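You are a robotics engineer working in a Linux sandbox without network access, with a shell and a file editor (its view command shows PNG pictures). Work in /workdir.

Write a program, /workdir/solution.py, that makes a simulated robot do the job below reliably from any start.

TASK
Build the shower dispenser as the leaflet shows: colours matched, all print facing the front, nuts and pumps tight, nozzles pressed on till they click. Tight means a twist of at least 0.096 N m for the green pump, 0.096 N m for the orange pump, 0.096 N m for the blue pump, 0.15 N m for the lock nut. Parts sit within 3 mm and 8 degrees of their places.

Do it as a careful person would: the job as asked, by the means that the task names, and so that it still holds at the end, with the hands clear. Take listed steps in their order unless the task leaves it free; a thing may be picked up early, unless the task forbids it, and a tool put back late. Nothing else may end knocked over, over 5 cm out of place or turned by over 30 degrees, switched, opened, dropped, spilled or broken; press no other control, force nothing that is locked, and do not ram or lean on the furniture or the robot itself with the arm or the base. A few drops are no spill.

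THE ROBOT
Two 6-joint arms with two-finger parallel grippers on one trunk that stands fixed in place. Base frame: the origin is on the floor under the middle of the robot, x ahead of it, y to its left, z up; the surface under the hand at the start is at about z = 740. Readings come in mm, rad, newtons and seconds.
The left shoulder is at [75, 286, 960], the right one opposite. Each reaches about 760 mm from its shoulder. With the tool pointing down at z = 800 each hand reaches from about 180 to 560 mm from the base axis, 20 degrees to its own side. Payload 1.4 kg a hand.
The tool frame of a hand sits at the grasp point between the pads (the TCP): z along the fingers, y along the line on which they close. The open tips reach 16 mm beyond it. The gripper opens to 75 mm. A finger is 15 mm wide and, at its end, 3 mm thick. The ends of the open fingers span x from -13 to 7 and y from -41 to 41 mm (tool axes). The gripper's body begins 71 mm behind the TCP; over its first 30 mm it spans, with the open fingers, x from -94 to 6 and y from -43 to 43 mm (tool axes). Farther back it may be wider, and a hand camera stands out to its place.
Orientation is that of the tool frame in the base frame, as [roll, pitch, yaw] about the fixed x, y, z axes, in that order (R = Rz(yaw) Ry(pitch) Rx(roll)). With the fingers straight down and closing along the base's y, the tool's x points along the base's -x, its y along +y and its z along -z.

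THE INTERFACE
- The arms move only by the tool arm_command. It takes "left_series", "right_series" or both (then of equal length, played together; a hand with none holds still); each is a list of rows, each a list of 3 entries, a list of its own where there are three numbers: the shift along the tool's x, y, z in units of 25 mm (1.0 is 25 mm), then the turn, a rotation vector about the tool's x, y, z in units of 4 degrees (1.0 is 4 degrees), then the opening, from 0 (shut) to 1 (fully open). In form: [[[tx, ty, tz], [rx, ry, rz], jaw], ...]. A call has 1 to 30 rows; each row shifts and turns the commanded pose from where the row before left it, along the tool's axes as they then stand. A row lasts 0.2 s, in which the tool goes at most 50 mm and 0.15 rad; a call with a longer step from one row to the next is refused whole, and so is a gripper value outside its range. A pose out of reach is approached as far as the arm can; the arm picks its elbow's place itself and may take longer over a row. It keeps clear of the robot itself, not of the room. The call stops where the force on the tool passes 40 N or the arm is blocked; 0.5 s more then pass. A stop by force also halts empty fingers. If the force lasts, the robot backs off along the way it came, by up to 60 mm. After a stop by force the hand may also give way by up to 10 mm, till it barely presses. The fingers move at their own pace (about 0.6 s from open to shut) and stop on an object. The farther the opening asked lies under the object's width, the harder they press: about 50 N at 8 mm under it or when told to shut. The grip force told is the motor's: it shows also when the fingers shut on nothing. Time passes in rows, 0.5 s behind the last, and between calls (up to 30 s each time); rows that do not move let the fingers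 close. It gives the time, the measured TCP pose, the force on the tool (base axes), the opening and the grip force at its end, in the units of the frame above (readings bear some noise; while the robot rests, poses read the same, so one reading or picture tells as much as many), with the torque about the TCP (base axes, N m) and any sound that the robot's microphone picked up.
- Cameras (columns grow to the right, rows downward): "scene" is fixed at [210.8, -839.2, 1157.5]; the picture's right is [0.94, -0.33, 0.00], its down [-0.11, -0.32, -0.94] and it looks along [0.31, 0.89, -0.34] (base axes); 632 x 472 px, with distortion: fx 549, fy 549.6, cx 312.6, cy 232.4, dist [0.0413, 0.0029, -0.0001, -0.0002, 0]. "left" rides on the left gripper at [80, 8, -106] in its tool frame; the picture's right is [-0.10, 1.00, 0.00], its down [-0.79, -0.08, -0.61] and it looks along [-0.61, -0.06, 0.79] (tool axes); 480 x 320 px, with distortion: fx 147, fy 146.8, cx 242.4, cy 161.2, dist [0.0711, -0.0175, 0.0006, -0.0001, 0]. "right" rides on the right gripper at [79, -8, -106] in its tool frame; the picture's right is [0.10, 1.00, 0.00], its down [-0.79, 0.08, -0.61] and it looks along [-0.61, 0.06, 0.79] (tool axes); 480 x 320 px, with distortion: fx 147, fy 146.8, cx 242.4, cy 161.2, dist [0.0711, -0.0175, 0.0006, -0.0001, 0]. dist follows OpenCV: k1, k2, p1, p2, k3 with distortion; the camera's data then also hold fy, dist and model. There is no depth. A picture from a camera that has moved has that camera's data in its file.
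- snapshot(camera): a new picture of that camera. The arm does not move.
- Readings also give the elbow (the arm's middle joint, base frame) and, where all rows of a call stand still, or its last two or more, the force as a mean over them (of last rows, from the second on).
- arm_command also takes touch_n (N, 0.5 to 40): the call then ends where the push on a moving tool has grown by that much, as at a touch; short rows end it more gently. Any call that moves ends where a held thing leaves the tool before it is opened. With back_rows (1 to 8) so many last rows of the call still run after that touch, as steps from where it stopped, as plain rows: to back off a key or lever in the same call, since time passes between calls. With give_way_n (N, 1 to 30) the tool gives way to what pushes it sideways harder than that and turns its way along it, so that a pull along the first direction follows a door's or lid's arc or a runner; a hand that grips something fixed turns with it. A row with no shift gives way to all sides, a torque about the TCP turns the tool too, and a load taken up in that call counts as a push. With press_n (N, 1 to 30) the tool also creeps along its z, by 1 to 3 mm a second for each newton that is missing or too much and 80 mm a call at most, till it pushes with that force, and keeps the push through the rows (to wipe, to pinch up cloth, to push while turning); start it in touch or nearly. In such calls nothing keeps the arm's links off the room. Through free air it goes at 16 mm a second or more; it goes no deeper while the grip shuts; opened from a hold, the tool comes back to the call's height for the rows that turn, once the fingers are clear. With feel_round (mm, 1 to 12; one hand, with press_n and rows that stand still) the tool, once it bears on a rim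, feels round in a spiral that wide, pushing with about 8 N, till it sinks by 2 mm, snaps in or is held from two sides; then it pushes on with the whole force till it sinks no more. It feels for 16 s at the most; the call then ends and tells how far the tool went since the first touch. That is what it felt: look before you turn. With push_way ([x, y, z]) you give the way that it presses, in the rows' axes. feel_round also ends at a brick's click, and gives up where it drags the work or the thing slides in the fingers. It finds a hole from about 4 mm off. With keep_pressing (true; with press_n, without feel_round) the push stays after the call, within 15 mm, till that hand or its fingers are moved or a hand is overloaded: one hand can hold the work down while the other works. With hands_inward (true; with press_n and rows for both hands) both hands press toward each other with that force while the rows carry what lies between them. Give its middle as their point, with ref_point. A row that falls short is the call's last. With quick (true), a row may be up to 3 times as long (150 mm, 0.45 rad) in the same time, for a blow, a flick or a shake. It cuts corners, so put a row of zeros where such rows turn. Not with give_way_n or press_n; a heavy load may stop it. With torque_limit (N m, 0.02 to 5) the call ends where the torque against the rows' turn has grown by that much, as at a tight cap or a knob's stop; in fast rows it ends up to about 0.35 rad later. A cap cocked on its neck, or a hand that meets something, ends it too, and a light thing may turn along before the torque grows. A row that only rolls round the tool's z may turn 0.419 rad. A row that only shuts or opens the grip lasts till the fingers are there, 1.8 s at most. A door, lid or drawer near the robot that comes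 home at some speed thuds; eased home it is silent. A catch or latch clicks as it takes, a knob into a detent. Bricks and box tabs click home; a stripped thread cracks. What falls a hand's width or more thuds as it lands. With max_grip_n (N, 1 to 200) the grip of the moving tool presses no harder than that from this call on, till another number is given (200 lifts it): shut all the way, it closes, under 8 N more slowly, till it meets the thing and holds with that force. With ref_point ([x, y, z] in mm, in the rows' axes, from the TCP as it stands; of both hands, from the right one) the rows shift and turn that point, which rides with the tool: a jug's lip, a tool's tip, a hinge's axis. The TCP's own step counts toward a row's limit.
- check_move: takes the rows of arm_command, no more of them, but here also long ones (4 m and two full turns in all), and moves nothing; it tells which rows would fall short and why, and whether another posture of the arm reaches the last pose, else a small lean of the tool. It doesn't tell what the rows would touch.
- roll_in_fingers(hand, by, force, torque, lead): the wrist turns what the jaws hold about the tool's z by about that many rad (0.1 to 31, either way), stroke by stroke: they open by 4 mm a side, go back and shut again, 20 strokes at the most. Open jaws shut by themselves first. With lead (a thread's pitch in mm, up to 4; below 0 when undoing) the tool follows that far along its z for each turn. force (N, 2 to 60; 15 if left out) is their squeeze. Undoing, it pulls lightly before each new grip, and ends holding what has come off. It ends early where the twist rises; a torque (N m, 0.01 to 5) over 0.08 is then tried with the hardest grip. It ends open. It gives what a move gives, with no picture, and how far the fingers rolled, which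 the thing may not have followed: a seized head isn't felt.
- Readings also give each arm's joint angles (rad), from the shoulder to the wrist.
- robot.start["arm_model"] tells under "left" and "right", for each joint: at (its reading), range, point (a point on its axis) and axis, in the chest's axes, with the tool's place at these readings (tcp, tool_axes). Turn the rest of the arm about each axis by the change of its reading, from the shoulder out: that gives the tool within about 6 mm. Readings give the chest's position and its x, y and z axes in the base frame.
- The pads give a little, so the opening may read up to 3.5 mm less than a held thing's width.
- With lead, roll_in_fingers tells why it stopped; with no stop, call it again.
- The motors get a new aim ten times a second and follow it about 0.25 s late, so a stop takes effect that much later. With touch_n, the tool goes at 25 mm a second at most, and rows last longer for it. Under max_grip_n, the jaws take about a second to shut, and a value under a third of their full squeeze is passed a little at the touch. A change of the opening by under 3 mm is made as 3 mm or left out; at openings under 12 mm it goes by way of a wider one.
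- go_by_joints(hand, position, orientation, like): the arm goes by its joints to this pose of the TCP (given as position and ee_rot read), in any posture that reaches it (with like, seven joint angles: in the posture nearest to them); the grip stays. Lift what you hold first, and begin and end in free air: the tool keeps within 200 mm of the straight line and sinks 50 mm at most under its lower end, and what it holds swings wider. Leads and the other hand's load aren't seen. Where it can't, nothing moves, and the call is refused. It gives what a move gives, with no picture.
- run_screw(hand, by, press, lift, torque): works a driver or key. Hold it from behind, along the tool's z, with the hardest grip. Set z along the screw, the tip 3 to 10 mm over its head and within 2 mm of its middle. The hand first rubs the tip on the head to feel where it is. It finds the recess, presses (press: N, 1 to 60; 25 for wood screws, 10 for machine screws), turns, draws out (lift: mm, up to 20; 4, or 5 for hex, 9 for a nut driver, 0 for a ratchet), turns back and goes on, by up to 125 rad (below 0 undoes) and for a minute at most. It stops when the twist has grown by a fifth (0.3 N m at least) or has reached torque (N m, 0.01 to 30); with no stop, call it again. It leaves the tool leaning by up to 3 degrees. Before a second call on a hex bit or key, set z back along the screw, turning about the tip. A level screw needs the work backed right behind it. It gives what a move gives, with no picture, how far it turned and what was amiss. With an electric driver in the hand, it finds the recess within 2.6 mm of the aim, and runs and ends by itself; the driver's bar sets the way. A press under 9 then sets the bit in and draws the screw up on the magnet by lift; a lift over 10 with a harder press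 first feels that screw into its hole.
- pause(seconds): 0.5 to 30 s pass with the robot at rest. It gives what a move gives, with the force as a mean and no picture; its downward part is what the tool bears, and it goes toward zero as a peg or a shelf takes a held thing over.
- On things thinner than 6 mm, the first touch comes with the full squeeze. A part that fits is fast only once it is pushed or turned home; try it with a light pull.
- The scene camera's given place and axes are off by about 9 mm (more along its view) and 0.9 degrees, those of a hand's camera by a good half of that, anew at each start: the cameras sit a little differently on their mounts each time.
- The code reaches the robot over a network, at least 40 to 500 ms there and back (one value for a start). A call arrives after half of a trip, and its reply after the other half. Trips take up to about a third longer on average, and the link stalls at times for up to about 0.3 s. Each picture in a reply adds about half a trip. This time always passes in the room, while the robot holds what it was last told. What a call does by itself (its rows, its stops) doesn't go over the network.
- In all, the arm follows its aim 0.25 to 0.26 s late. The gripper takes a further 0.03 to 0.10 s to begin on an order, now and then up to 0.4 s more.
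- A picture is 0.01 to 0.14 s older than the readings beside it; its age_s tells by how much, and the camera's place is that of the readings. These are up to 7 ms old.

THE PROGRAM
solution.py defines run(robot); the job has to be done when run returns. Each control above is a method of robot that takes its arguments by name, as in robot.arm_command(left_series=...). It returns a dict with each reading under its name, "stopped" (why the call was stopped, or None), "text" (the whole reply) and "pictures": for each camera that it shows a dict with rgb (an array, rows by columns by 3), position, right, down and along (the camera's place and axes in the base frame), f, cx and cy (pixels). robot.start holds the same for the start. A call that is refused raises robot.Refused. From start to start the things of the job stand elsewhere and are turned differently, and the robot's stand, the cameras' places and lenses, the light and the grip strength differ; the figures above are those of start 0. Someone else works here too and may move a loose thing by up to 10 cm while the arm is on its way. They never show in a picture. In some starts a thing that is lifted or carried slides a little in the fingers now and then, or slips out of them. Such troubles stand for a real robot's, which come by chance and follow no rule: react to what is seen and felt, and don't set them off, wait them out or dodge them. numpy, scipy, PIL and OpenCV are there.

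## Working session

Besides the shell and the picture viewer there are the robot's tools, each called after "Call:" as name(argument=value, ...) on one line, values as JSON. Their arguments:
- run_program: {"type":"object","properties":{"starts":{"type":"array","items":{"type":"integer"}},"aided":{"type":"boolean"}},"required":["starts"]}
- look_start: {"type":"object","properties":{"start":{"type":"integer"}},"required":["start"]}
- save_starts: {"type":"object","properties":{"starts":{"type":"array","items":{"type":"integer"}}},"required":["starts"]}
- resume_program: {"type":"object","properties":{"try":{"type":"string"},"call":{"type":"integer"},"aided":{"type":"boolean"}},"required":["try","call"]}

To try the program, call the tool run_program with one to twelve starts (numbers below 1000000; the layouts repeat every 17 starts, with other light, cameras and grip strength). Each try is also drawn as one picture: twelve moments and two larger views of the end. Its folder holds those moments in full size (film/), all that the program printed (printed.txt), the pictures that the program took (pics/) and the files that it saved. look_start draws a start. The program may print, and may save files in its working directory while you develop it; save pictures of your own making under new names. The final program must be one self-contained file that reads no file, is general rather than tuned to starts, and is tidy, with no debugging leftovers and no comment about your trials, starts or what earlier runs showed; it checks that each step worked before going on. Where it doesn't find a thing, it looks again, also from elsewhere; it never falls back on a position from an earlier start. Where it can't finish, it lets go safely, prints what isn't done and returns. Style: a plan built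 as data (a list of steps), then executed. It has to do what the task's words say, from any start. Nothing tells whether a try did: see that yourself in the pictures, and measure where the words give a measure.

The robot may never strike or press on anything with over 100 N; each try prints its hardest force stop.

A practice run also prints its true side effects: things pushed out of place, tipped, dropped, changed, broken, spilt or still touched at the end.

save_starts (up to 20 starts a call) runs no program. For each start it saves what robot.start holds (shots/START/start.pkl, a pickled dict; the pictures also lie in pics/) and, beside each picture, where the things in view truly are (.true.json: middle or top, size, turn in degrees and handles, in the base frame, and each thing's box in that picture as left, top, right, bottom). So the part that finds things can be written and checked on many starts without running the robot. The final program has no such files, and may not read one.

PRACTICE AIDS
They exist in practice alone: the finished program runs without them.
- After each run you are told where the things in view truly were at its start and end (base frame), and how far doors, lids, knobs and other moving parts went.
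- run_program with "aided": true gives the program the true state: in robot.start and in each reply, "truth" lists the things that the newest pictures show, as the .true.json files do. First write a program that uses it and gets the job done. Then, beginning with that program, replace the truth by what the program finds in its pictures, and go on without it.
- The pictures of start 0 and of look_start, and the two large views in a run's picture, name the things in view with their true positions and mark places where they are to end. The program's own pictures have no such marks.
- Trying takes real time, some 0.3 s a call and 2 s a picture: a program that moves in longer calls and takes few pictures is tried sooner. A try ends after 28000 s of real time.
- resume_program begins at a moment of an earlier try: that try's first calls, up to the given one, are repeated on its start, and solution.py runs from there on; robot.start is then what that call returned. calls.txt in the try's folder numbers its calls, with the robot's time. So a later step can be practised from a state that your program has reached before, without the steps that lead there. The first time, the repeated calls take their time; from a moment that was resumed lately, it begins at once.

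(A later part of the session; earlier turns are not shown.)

```bash
cd /workdir; ls; wc -l src/*.py; cat build.sh; cat ed.py
```

```text
__pycache__
armdata.pkl
build.sh
buildtrace.sh
cal.py
cal2.py
cams.pkl
cams2.pkl
dev.py
dev0.py
devfit.py
devv.py
dims.pkl
drop.py
dry.py
dry2.py
ds.py
dw.py
e1.py
e10.py
e11.py
e12.py
e13.py
e14.py
e15.py
e16.py
e17.py
e18.py
e19.py
e2.py
e20.py
e21.py
e22.py
e23.py
e24.py
e25.py
e26.py
e27.py
e28.py
e28b.py
e28c.py
e3.py
e4.py
e5.py
e6.py
e7.py
e8.py
e9.py
ed.py
errs.py
hy.py
hy2.py
hy3.py
kin0.py
lay.py
lg.py
lib.py
lk.py
lz.py
mont.py
ng.py
nz.py
nz2.py
nz3.py
old
pics
pl.py
q.py
rect.py
rg.py
rh.py
rh2.py
runs
shots
sl.py
sld.py
solution.py
src
st1.py
start0
stub.py
t1.py
t10.py
t2.py
t3.py
t4.py
t5.py
t6.py
t7.py
t8.py
t9.py
t9b.py
tab.py
tc.py
tf.py
tf2.py
th.py
things.pkl
tn.py
tp.py
tw.py
ty.py
v
x24.py
x26.py
x30.py
   125 src/a_base.py
   140 src/b_shape.py
    74 src/c_kin.py
   257 src/d_things.py
    80 src/e_arm.py
   180 src/f_picture.py
   394 src/g_map.py
   102 src/h_space.py
   195 src/i_rig.py
   142 src/j_carry.py
   154 src/k_find.py
   166 src/l_hands.py
   148 src/m_fit.py
   127 src/n_slide.py
   110 src/o_screw.py
   163 src/p_job.py
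  2557 total
#!/bin/sh
cd /workdir && cat src/*.py > solution.py && python3 -c "import solution" && wc solution.py
def sub(f,a,b):
    f='/workdir/'+f+('' if f.endswith('.py') else '.py');s=open(f).read();assert s.count(a)==1,(f,a,s.count(a));open(f,'w').write(s.replace(a,b))
```

```bash
cd /workdir; cat src/p_job.py src/n_slide.py
```

```text
# ---------------------------------------------------------------- the job

# A part goes to one of its seats in its host's frame. On the way down it passes rims at these heights over
# the seat, and stops at its entry, from where it is screwed or pressed home. One that sinks too little for that
# to be seen is told by its play, in mm, with the arm's give. With peek, it is first held so far in front of its
# seat, where it does not hide the stand. The cost rates the hand's poses at the seat.
Step = namedtuple("Step", "action part host seats rims entry thread play peek cost",
                  defaults=(None, None, (), 0.0, None, 0.0, 0.0, lean_cost(60)))
NUT_THREAD = Thread(width=21.4, height=4.0, newtons=200, twist=0.15, turns=6.2)
PUMP_THREAD = Thread(width=31.8, height=101.0, newtons=21, twist=0.096, turns=2.0)
TRIES, PATIENCE = 10, 2300.0    # attempts at one step, and the seconds after which no failed one is tried again
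OVERVIEW = (300, -140, 1010), (380, 30, 1010)   # where the right hand ends: least and most


def seats_at(x, y, z, yaws=(0,)):
    return frame((x, y, z)) @ spun(Z, yaws)


PLAN = [
    [Step("slide_stand", "stand")],
    [Step("set_in", f"{colour} flask", "stand", seats_at(x, ROW, FLOOR), (POCKET_TOP - FLOOR,), cost=lean_cost(42))
     for colour, x in POCKETS.items()],
    [Step("set_in", f"{colour} nameplate", "stand", seats_at(x, SLOT_ROW, FLOOR), (SLOT_TOP - FLOOR,))
     for colour, x in POCKETS.items()],
    [Step("set_in", "bar", "stand", seats_at(0, ROW, POST_TOP, (0, 180)), (STUD_TOP - POST_TOP,), peek=55.0)],
    [Step("screw_on", f"{which} nut", "stand", seats_at(x, ROW, POST_TOP + 6, ALL_ROUND), (11.8,), 7.5, NUT_THREAD, play=7.0)
     for which, x in zip(("first", "second"), POSTS)],
    [Step("screw_on", f"{colour} pump", f"{colour} flask", seats_at(0, 0, 18.6, ALL_ROUND), (111.4, 31.4, 13.4), 6.2, PUMP_THREAD)
     for colour in COLOURS],
    [Step("click_on", f"{colour} nozzle", f"{colour} pump", seats_at(0, 0, 124), (10.0,), 7.3, play=10.5, cost=give_cost)
     for colour in COLOURS],
]


class Builder(Fastener):
    """Carries out the plan, and tidies up after a step that went wrong."""

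    def parts_of(self, step):
        return self.things[step.part], self.things[step.host]

    def sits(self, step, higher=0.0):
        """Whether the map has the step's part in one of its seats, or at most so much higher."""
        thing, host = self.parts_of(step)
        miss = step_between(step.seats, self.place_on(thing, host))
        upright = norm(miss[:, 3:5] if thing.kind.round else miss[:, 3:]) < 8 * DEG
        low = (miss[:, 2] > -3.5) & (miss[:, 2] < 3.5 + higher)
        return thing.parent not in self.arms and (upright & low & (norm(miss[:, :2]) < 4.5)).any()

    def is_placed(self, step, higher=0.0):
        """The same for a part that may be lost and has to be searched first."""
        thing, host = self.parts_of(step)
        if not thing.known:
            self.search(thing, likely=host.pose @ shifted(step.seats[0], np.outer(np.unique([0, step.entry]), Z)))
        if self.sits(step, higher) and thing.parent is None:
            self.map.put(thing, thing.pose, SEATED, host)
        return thing.parent is host

    def confirm(self, step):
        """Looks whether the part that was just let go sits in its place; in doubt, from several sides."""
        thing = self.things[step.part]
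        self.look_at_work(self.busy, thing)
        if not self.fits[thing] or not self.sits(step):
            self.map.lose(thing)
        if not self.is_placed(step):
            raise Trouble(f"the {thing.name} is not in its place")

    def bring(self, step):
        """Fetches the step's part and lowers it past its rims; gives the seat chosen."""
        thing, host = self.parts_of(step)
        entries = shifted(step.seats, step.entry * Z)
        choice = self.fetch(thing, lambda: host.pose @ entries, step.cost, oriented=True)
        rims = np.array(step.rims) - step.entry
        self.carry_over(thing, host.pose @ shifted(entries[choice], -step.peek * Y), rims[0] + 20)
        self.check_work(thing.parent, thing)
        enter = self.slot_in if thing.name.endswith("plate") else functools.partial(self.insert, play=step.play)
        for rim in rims:
            enter(thing, host, entries[choice], rim)
        return step.seats[choice]

    def set_in(self, step):
        thing, host = self.parts_of(step)
        if not self.is_placed(step):
            seat = self.bring(step)
            self.push_home(thing, host, seat)
            self.let_go(thing.parent, thing, host.pose @ seat, SEATED, host)
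            self.confirm(step)

    def screw_on(self, step):
        thing, host = self.parts_of(step)
        if not self.is_placed(step, higher=step.entry):
            entry = shifted(self.bring(step), step.entry * Z)
            self.let_go(thing.parent, thing, host.pose @ entry, SEATED, host)
        self.screw_down(thing, host, step.seats[0], step.thread)
        self.look_at_work(self.busy, thing)
        if not self.sits(step):
            raise Trouble(f"the {thing.name} came tight above its seat")

    def click_on(self, step):
        thing, host = self.parts_of(step)
        if thing.latched:
            return
        if self.is_placed(step, higher=step.entry):
            self.grip_in_place(thing)
        else:
            self.bring(step)
        arm, seat = thing.parent, step.seats[0]
        thing.latched = self.press(arm)
        if not thing.latched and not self.is_caught(thing, host, step.play):
            raise Trouble(f"the {thing.name} is not on its stem")
        self.let_go(arm, thing, host.pose @ shifted(seat, 3 * (not thing.latched) * Z), SEATED, host)
        if not thing.latched:
            self.map.lose(thing)
            raise Trouble(f"the {thing.name} did not click")

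    def attempt(self, step, afresh):
        """Gets the hands clear and tries a step; afresh, it does not go on with a part that is held already."""
        self.get_clear()
        if not self.things["stand"].known:
            self.search(self.things["stand"])
        self.empty_hands(but=None if afresh else self.things[step.part])
        getattr(self, step.action)(step)

    def carry_out(self, plan):
        """Does the stages in their order, and the steps of a stage in any; gives the steps not done."""
        left = [step for stage in plan for step in stage]
        for stage in plan:
            queue = [(step, 0, True) for step in stage]
            while queue:
                step, failures, afresh = queue.pop(0)
                try:
                    self.attempt(step, afresh)
                    left = [other for other in left if other is not step]
                except Trouble as trouble:
                    failures, self.astray = failures + 1, True
                    print(f"{step.part}, attempt {failures}: {trouble}")
                    if failures == TRIES or self.time > PATIENCE:
                        return left
                    if isinstance(trouble, NoGrasp) and self.things[step.part].parent is None:
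                        self.map.lose(self.things[step.part])
                    queue.insert(0 if failures % 3 else len(queue), (step, failures, isinstance(trouble, Misfit) or not afresh))
        return left

    def stand_back(self):
        """Takes the left hand away, and the right one high up in front of the work."""
        arm, place = self.arms[1], np.clip(self.things["stand"].middle - 100 * X, *OVERVIEW)
        self.travel(arm, arm.joints_for(aimed(place, 25, 25)))

    def withdraw(self):
        """Sets down what is still held, and takes the hands up and away."""
        for action in (self.get_clear, self.empty_hands, self.get_clear, self.stand_back):
            with contextlib.suppress(Trouble):
                action()


def run(robot):
    builder = Builder(robot)
    with contextlib.suppress(Trouble):
        builder.survey()
    left = builder.carry_out(PLAN)
    builder.withdraw()
    print("Not done: " + ", ".join(step.part for step in left) if left else "The dispenser is built.")


# ---------------------------------------------------------------- sliding the stand
# A place of the stand is x, y and yaw.

FOOT = np.array([120.0, 44.0])
FACING, NEAREST, FARTHEST = -90 * DEG, 398.0, 485.0
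SLIDING_FORCE = 3.5     # N, while the hand bears part of the stand's weight
FIXTURES = ("leaflet", "rack", "holder", "cradle", "bar")


def pose_at(places):
    return frame(places * [1, 1, 0] + TABLE * Z, about(Z, places[..., 2]))


def footprint(thing):
    """Points round the thing as seen from above."""
    corners = apply(thing.pose, thing.kind.corners)[:, :2]
    corners = corners[ConvexHull(corners).vertices]
    ends = np.roll(corners, 1, 0)
    return subdivide(corners, ends, np.ceil(norm(ends - corners) / 12).astype(int))[0]


def gaps(places, points):
    """How far each point lies from the stand's foot at each place."""
    x, y = np.moveaxis(np.float32(points - places[..., None, :2]), -1, 0)
    cos, sin = np.float32(np.cos(places[..., 2:])), np.float32(np.sin(places[..., 2:]))
    return np.hypot(np.maximum(np.abs(cos * x + sin * y) - FOOT[0], 0), np.maximum(np.abs(cos * y - sin * x) - FOOT[1], 0))


def site_cost(places):
    """How poorly the hands can work on the stand there: it must face them, neither too near nor too far."""
    x, y, skew = places[..., 0], places[..., 1], np.abs(wrap(places[..., 2] - FACING))
    fit = (skew < 18 * DEG) & (x > NEAREST + 60 * skew) & (x < FARTHEST)
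    return np.where(fit, ((x - NEAREST) / 70) ** 2 + np.abs(y) / 400 + 2 * skew, np.inf)


class SlidePlan:
    """The cheapest way of the stand to a good site: shift, spin, shift; and the loose things in that way."""

    def __init__(self, stand, fixed, loose):
        self.fixed, self.prints = len(fixed), [footprint(thing) for thing in fixed + loose]
        start = np.r_[stand.pose[:2, 3], yaw_of(stand.pose)]
        self.at_start = self.sweep(start, start, 1)
        spots = grid(np.arange(NEAREST + 14, 600, 14), np.arange(-210, 211, 14), [0.0])
        best, self.corners, self.in_way = site_cost(start), np.array([start]), []
        for spin in (wrap(FACING - start[2]) + np.array([0, 2, -2]) * np.pi):
            if abs(spin) > 1.4 * np.pi:
                continue
            sites, pivots = spots + Z * (start[2] + spin), np.vstack([start, spots + Z * start[2]])
            at_site = self.sweep(sites, sites, 1) - 13
            usable = np.isfinite(site_cost(sites) + self.crowding(at_site, np.inf))
            sites, at_site = sites[usable], at_site[usable]
            turning = np.minimum(self.sweep(start, pivots, 10), self.sweep(pivots, pivots + Z * spin, 2 + int(abs(spin) * 10)))
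            effort = 1.2 + abs(spin) / 3 + norm(pivots - start) / 300 + np.maximum(pivots[:, 0] - 470, 0) / 100
            for k in np.argsort(effort + self.crowding(turning, self.at_start))[:25]:
                turned = pivots[k] + Z * spin
                clear = np.minimum(np.minimum(turning[k], self.sweep(turned, sites, 10)), at_site)
                costs = effort[k] + norm(sites - turned) / 300 + site_cost(sites) + self.crowding(clear, self.at_start)
                if costs.min(initial=np.inf) < best:
                    best, self.corners = costs.min(), np.array([start, pivots[k], turned, sites[costs.argmin()]])
                    self.in_way = [thing for thing, gap in zip(loose, clear[costs.argmin(), self.fixed:]) if gap < 14]
        if not np.isfinite(best):
            raise Trouble("there is no room to slide the stand to a good site")

    def sweep(self, start, end, count):
        """The least gap to each thing along straight ways."""
        places = np.linspace(*np.broadcast_arrays(start, end), count)
        return np.stack([gaps(places, points).min((0, -1)) for points in self.prints], -1)

    def crowding(self, clear, at_start):
        """Each loose thing in the way costs a carry; a fixed one bars it."""
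        barred = (clear < np.minimum(7, at_start - 1))[..., :self.fixed].any(-1)
        cost = 2 * np.exp(-clear[..., :self.fixed] / 9).sum(-1)
        return np.where(barred, np.inf, cost + np.exp(-np.maximum(clear[..., self.fixed:] - 14, 0) / 4).sum(-1))

    def places(self):
        """Places along the way, one for each row."""
        counts = (norm(np.diff(self.corners, axis=0) * [1, 1, 140]) / 11).round().astype(int)
        return np.vstack([self.corners[0], subdivide(self.corners[:-1], self.corners[1:], counts)[0], self.corners[-1]])


class Slider(Fitter):
    """Slides the stand, which is too heavy to lift, to where the hands can work on it."""

    def slide_stand(self, step):
        stand = self.things[step.part]
        for _ in range(14):
            loose = [thing for thing in self.map.known(stand) if thing.name.endswith(("flask", "nut", "nozzle"))]
            plan = SlidePlan(stand, [thing for thing in self.map.known() if thing.name in FIXTURES], loose)
            if plan.in_way:
                self.put_aside(plan.in_way[0], lambda spots: gaps(plan.places(), spots).min(0) > 65)
            elif len(plan.corners) > 1:
                self.slide_along(stand, plan.places())
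            else:
                return
        raise Trouble("the stand did not get to its site")

    def longest_hold(self, stand, poses):
        """The arm and grasp that take the stand farthest along these poses, and how far."""
        space, choices = self.space(stand), []
        for arm, grasp in itertools.product(self.arms, stand.kind.grasps):
            tools = poses @ grasp.pose
            costs = strain(arm, tools, HOVER)
            count = np.argmin(np.r_[np.isfinite(costs), False])
            room = space.arm_room(arm, arm.joints_for(tools[:count]), hand_skin(arm.side, 30))
            count = np.argmin(np.r_[room >= 6, False])
            if count > 1:
                choices.append((count + 8 * (count == len(poses)) - 3 * grasp.cost - 2 * costs[:count].mean(), arm, grasp, count))
        if not choices:
            raise Trouble("no grasp can slide the stand")
        return max(choices, key=lambda choice: choice[0])[1:]

    def slide_along(self, stand, places):
        """Grips the wall between two pockets and slides the stand as far along these places as that grip allows."""
        arm, grasp, count = self.longest_hold(stand, pose_at(places))
        if not self.close_on(stand, arm, grasp):
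            return
        poses = pose_at(places[:count])
        tools = poses @ inverse(poses[0]) @ arm.pose
        corners = apply(poses, grid([-1, 1], [-1, 1], [0]) * [*FOOT, 0])
        forces = unit(np.diff(corners, axis=0)) * SLIDING_FORCE / 4
        torques = np.cross(corners[1:] - apply(tools[1:], PAD)[:, None], forces) * Z / 1000
        self.ease(arm, arm.pose)
        self.drag_along(arm, arm.joints_for(tools[1:]), np.concatenate([forces, torques], -1).sum(1))
        self.let_go(arm, stand, pose_at(np.r_[stand.pose[:2, 3], yaw_of(stand.pose)]), RESTING * [0.3, 0.3, 1, 1, 1, 0.3])
        self.is_there(arm, stand)
```

```bash
cd /workdir; cat src/l_hands.py src/m_fit.py
```

```text
# ---------------------------------------------------------------- taking and setting down

IN_HAND = np.array([1.5, 0.5, 1.5, 0.012, 0.04, 0.012])


def no_cost(arm, tools):
    return 0.0


def lean_cost(degrees):
    """A cost of tool poses that lean by more than so much."""
    return lambda arm, tools: 1.5 * REGRASP_COST * (-tools[:, 2, 2] < np.cos(degrees * DEG))


class Hands(Finder):
    """Takes things, and regrips them by way of the table."""

    def tool_for(self, thing, pose, rise=0.0):
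        """The tool's pose that puts the held thing at this pose, or so much higher."""
        return shifted(pose @ inverse(thing.local), rise * Z)

    def close_on(self, thing, arm, grasp):
        """Grips a thing and says so; does nothing more if a look shows that it lies elsewhere."""
        before, arm.jaw = thing.pose, min((grasp.width + 2 * TAKING_GAP) / 75, 1.0)
        self.travel(arm, arm.joints_for(shifted(thing.pose @ grasp.pose, HOVER * Z)))
        if not self.is_there(arm, thing) or norm(step_between(before, thing.pose) * [1, 1, 1, 50, 50, 50]) > 12:
            return False
        tool = thing.pose @ grasp.pose
        thing.tried.append(tool)
        on_table = height_of(tool, self.skin(arm)) < 2.5
        self.come_down(arm, shifted(tool, 4 * on_table * Z))
        if on_table:
            self.ease(arm, shifted(tool, -2.5 * Z))
        if norm((tool - arm.pose)[:3, 3]) > 7:
            self.map.lose(thing)
            raise Trouble(f"the fingers did not get round the {thing.name}")
        self.grip(arm, 0)
        if not -4.5 < arm.opening - grasp.width < 2.5:
            self.map.lose(thing)
            raise Trouble(f"the fingers did not close on the {thing.name}")
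        self.map.put(thing, arm.pose @ self.squeezed(inverse(arm.pose) @ thing.pose, grasp), IN_HAND + 0.7 * thing.kind.swivel, arm)
        thing.gripped = thing.local
        return True

    def take(self, thing, arm, grasp):
        """Grips and lifts a thing, unless it has been moved."""
        lift = lift_for(self.space(thing), thing.kind, thing.pose)
        if self.close_on(thing, arm, grasp):
            self.glide(arm, shifted(arm.pose, lift * Z))
            self.look(arm, thing)

    @staticmethod
    def squeezed(local, grasp):
        """A thing's pose in the hand once the pads have centred it and squared it up."""
        pads = grasp.pose @ frame(PAD)
        step = step_between(frame(PAD), local @ pads) * [1, 0, 1, 0, 1, 0]
        return nudged(frame(PAD), step) @ inverse(pads)

    def let_go(self, arm, thing, pose, spread, parent=None):
        """Opens the fingers a little and draws them up off the thing, which should then have this pose."""
        self.map.put(thing, pose, spread, parent)
        self.relax(arm)
        self.grip(arm, arm.opening + 1 + 2 * (LEAVING_GAP if parent else TAKING_GAP))
        self.glide(arm, shifted(arm.pose, HOVER * Z), speed=80)

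    def carry_over(self, thing, pose, rise):
        """Carries the held thing to this height over a pose."""
        self.travel(thing.parent, thing.parent.joints_for(self.tool_for(thing, pose, rise)))

    def correct(self, thing, pose, rise):
        """The same tool pose after a new look; it may be only a small turn from where the tool is."""
        tool = self.tool_for(thing, pose, rise)
        if norm(step_between(thing.parent.pose, tool)[3:]) > 0.3:
            raise Trouble(f"the {thing.name} has swung in the fingers")
        return tool

    def set_down(self, thing, pose):
        """Sets the held thing on the table."""
        def leant():
            return pose @ spared(thing.kind, pose, inverse(thing.local))[0] @ thing.local

        arm = thing.parent
        self.carry_over(thing, leant(), 25)
        self.look(arm, thing)
        self.ease(arm, self.correct(thing, leant(), -2.5), speed=35)
        self.let_go(arm, thing, pose, RESTING * [0.4, 0.4, 1, 1, 1, 0.4])
        self.is_there(arm, thing)

    def next_carry(self, thing, goals, goal_cost):
        """The first carry on the thing's way to one of these poses, with as few ways of parking as will do."""
        space, parks = self.space(thing), thing.kind.parks
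        for rests in [[], parks[:1], parks] if tilt_of(thing.pose) < 0.5 else [[], parks]:
            spots = parking(space, thing.kind, self.area, rests)
            carry = Carrier(self.arms, space, thing, goals, spots, goal_cost).first_carry()
            if carry and (carry.cost < 2 * REGRASP_COST or rests is parks):
                return carry
        raise NoGrasp(f"no grasp takes the {thing.name} to its place")

    def fetch(self, thing, goals, goal_cost=no_cost, oriented=False):
        """Gets the thing into a hand that can take it to one of the goals; gives that goal's number.

        goals is a function that gives their poses as they are known by then. With oriented, the thing is
        turned over until it is known which way round it is."""
        doubts = 2 * oriented
        for _ in range(16):
            if not thing.known:
                self.search(thing)
            if doubts and not thing.sure and thing.parent is None:
                self.inspect(thing)
            carry = self.next_carry(thing, goals(), goal_cost)
            if thing.parent not in self.arms:
                self.take(thing, carry.arm, carry.grasp)
            elif carry.goal is None:
                self.set_down(thing, carry.pose)
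            elif thing.sure or not doubts:
                return carry.goal
            else:
                doubts -= 1
                with contextlib.suppress(NoGrasp):
                    self.put_aside(thing)
        raise Trouble(f"the {thing.name} did not come into a fit grasp")

    def put_aside(self, thing, allowed=None):
        """Moves a thing to a free spot of the table; allowed is a function that says which spots may be used."""
        for rests in (thing.kind.parks[:1], thing.kind.parks):
            spots = parking(self.space(thing), thing.kind, self.area, rests, allowed)
            with contextlib.suppress(NoGrasp):
                choice = self.fetch(thing, lambda: spots, lambda arm, tools: norm(tools[:, :3, 3] - thing.middle) / 400)
                return self.set_down(thing, spots[choice])
        raise NoGrasp(f"there is no spot for the {thing.name}")

    def lay_down(self, thing):
        """Lowers the held thing onto a free spot of the table just as it lies in the fingers, and lets go."""
        arm = thing.parent
        lowest = height_of(arm.pose, self.skin(arm))
        spots = parking(self.space(), thing.kind, self.area, [shifted(thing.pose, -thing.pose[:3, 3] * [1, 1, 0] - lowest * Z)])
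        costs = strain(arm, self.tool_for(thing, spots), HOVER, least=0.02)
        if not np.isfinite(costs).any():
            raise Trouble(f"there is no spot for the {thing.name}")
        self.carry_over(thing, spots[costs.argmin()], 25)
        self.ease(arm, self.tool_for(thing, spots[costs.argmin()], -2.5), speed=35)
        self.let_go(arm, thing, spots[costs.argmin()], LOOSE)
        self.map.lose(thing)

    def empty_hands(self, but=None):
        for load in filter(None, map(self.held, self.arms)):
            if load is not but:
                try:
                    self.put_aside(load)
                except NoGrasp:
                    self.lay_down(load)

    def get_clear(self):
        """Opens an empty hand, and draws the hand up till it and its load are clear of all things."""
        arm = self.busy
        if not self.held(arm) and arm.jaw == 0:
            self.grip(arm, arm.opening + 1 + 2 * LEAVING_GAP)
        poses = shifted(arm.pose, np.outer(np.arange(0, 160, 10), Z))
        poses = poses[:np.argmin(np.r_[arm.leeway(poses).min(1) > 0, False])]
        clear = self.space().room(poses, self.skin(arm)) >= 10
        if not all(thing.known for thing in self.things.values() if thing.kind.grasps):
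            clear &= poses[:, 2, 3] > TABLE + 150
        if len(poses) and not clear[0]:
            self.glide(arm, poses[np.argmax(clear) if clear.any() else -1], speed=60)


# ---------------------------------------------------------------- fitting parts in

SEATED = np.array([0.5, 0.5, 1.0, 0.005, 0.005, 0.008])
ABOVE = 10.0    # mm over a rim at which a part is lined up
ASIDE = 1.3 * np.array([0 * Y, 0 * Y, Y, -Y])    # where one try after another aims


def spiral(pose, radius, count=25):
    """Poses that wind outward round this one and come back to it, with a slight twist to and fro."""
    rows = np.arange(count)
    radii, angles = radius * np.interp(rows, [0, 0.75 * count, count - 3, count - 1], [0.25, 1, 1, 0]), rows * 0.86
    shifts = np.outer(radii * np.cos(angles), X) + np.outer(radii * np.sin(angles), Y)
    return nudged(pose, np.c_[shifts, np.outer(radius / 4 * DEG * np.sin(0.54 * rows), Z)])


class Fitter(Hands):
    """Lines a held part up with its seat by sight, and finds the way in by feel."""

    def place_on(self, thing, host):
        return inverse(host.pose) @ thing.pose

    def rise_over(self, thing, host, seat):
        """How far the thing is above its seat."""
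        return (self.place_on(thing, host) - seat)[2, 3]

    def is_over(self, thing, host, seat, rise):
        """Whether the thing is right above its seat, by no more than this."""
        return self.rise_over(thing, host, seat) < rise and norm((self.place_on(thing, host) - seat)[:2, 3]) < 5.5

    def built(self):
        """The stand and the parts on it."""
        stand = self.things["stand"]
        return [thing for thing in self.map.known() if thing.base is stand]

    def look_at_work(self, arm, *wanted):
        """Looks at the stand with its parts, and at other things; says whether the stand is where it was."""
        built = self.built()
        self.map.loosen(built[0], MOVED / 5)
        self.look(arm, *dict.fromkeys([*built, *wanted]))
        return any(self.fits[thing] for thing in built)

    def check_work(self, arm, *wanted):
        """Makes sure that the stand is still there."""
        if not self.look_at_work(arm, *wanted):
            self.map.lose(self.things["stand"])
            raise Trouble("the stand is not where it was")

    def line_up(self, thing, host, seat, rise, moves=3):
        """Brings the held thing to this height over its seat, by looks at it and at the stand."""
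        arm = thing.parent
        for attempt in range(moves + 1):
            self.look_at_work(arm, thing)
            tool = self.correct(thing, host.pose @ seat, rise)
            miss = step_between(thing.pose, tool @ thing.local) * [1, 1, 0.2, 30, 30, 30]
            if attempt == moves or max(norm(miss[:3]), norm(miss[3:])) < 0.9 + 0.3 * attempt:
                return
            self.settle(arm, tool)

    def grope(self, thing, host, poses, down=0.7, along=0.0):
        """Feels along these poses in the host's frame, pushing so hard down and along its x; bears down at the last."""
        rows, count = np.arange(len(poses) + 5), len(poses)
        forces = np.outer(np.interp(rows, [0, 4, count - 4, count], [0, along, along, 0]), host.pose[:3, 0])
        forces -= np.outer(np.where(rows < count, down, 2.5), Z)
        self.feel(thing.parent, self.tool_for(thing, host.pose @ poses[np.minimum(rows, count - 1)]), forces)

    def is_caught(self, thing, host, play):
        """Draws the held thing lightly to both sides and back; says whether a pin keeps it level and within this play."""
        places = [self.place_on(thing, host)]
        for side in (1, -1):
            self.grope(thing, host, shifted(places[0], np.outer(np.minimum(np.arange(1, 8) / 3, 1), 10 * side * X) - 1.5 * Z))
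            places.append(self.place_on(thing, host))
        self.grope(thing, host, shifted(between(*places[1:], [0.5] * 4), -1.5 * Z))
        across, _, up = np.ptp([place[:3, 3] for place in places], axis=0)
        return across < play and up < 2.5

    def feel_in(self, thing, host, seat, rim, aside):
        """Lowers the held thing onto a rim and feels round till it sinks; says whether it did."""
        arm, aim = thing.parent, shifted(seat, aside + (rim - 1.5) * Z)
        self.ease(arm, self.tool_for(thing, host.pose @ aim, -4), speed=25)
        for radius in (3, 5.5):
            if self.rise_over(thing, host, seat) > rim - 3:
                self.grope(thing, host, spiral(aim, radius))
        if self.rise_over(thing, host, seat) > rim - 3:
            return False
        self.look_at_work(arm, thing)
        return self.rise_over(thing, host, seat) < rim + 0.5

    def feel_on(self, thing, host, seat, rim, aside, play):
        """The same where it sinks too little to be seen: it is on when it is held from both sides."""
        aim = shifted(seat, aside + (rim - 1.5) * Z)
        self.ease(thing.parent, self.tool_for(thing, host.pose @ aim), speed=25)
        self.grope(thing, host, aim[None])
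        aim = shifted(aim, (self.rise_over(thing, host, seat) - rim) * Z)
        for radius in (3, 5.5):
            self.grope(thing, host, spiral(aim, radius))
            if self.is_caught(thing, host, play):
                return True
        return False

    def insert(self, thing, host, seat, rim, play):
        """Takes the held thing past a rim at this height over its seat."""
        arm, feel = thing.parent, functools.partial(self.feel_on, play=play) if play else self.feel_in
        for aside in ASIDE:
            self.settle(arm, self.tool_for(thing, host.pose @ shifted(seat, aside), rim + ABOVE), speed=70)
            self.line_up(thing, host, shifted(seat, aside), rim + ABOVE)
            if feel(thing, host, seat, rim, aside):
                return
            self.glide(arm, shifted(arm.pose, (rim + 8 - self.rise_over(thing, host, seat)).clip(7) * Z))
        raise Misfit(f"the {thing.name} did not go in")

    def slot_in(self, thing, host, seat, rim):
        """Sweeps one lower corner of the held plate into its slot, slides it to the slot's end and rights the plate."""
        arm, sides, rows = thing.parent, np.array([1, -1]), np.arange(25)
        corners = frame(np.outer(sides, X) * thing.kind.corners[:, 0].max())
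        choices = shifted(seat @ corners @ spun(Y, 8 * sides) @ inverse(corners), rim * Z - 4 * np.outer(sides, X))
        choice = strain(arm, self.tool_for(thing, host.pose @ choices), HOVER, least=0).argmin()
        tilted, side = choices[choice], sides[choice]
        sweep = np.outer(np.interp(rows, [4, 12, 21, 24], [-3, 3.5, -3.5, 0]), Y)
        sweep += np.outer(np.interp(rows, [0, 4, 12, 24], [5, -2.5, -4, -6]), Z)
        for aside in (0, 1.5, -1, 2.5, 0):
            start = shifted(tilted, (aside - 3) * Y)
            self.settle(arm, self.tool_for(thing, host.pose @ start, 7), speed=70)
            self.line_up(thing, host, start, 7, moves=2)
            self.grope(thing, host, shifted(tilted, sweep + aside * Y))
            _, y, z = (self.place_on(thing, host) - tilted)[:3, 3]
            if z < -3.5 and abs(y) < 4.5:
                at_end = shifted(tilted, [4 * side, y, -rim])
                poses = between(at_end, shifted(seat, y * Y), np.interp(rows[:17], [8, 16], [0, 1]))
                self.grope(thing, host, poses, down=2.5, along=1.2 * side)
                if self.rise_over(thing, host, seat) < rim - 4.5:
                    return
            self.glide(arm, shifted(arm.pose, (rim + 8 - self.rise_over(thing, host, seat)) * Z))
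        raise Misfit(f"the {thing.name} did not go in")

    def push_home(self, thing, host, seat):
        """Takes an inserted thing straight down to its seat."""
        arm, aside = thing.parent, (self.place_on(thing, host) - seat)[:3, 3] * [1, 1, 0]
        tool = self.tool_for(thing, host.pose @ shifted(seat, aside), -3)
        self.ease(arm, tool)
        for sideways, down in ((1.5, 3), (3, 6), (3, 10)):
            if self.rise_over(thing, host, seat) > 1.6:
                self.scrub(arm, tool, sideways, down)
                self.look_at_work(arm, thing)
        if not self.is_over(thing, host, seat, 3):
            self.glide(arm, shifted(tool, 35 * Z))
            raise Trouble(f"the {thing.name} did not go all the way down")
```

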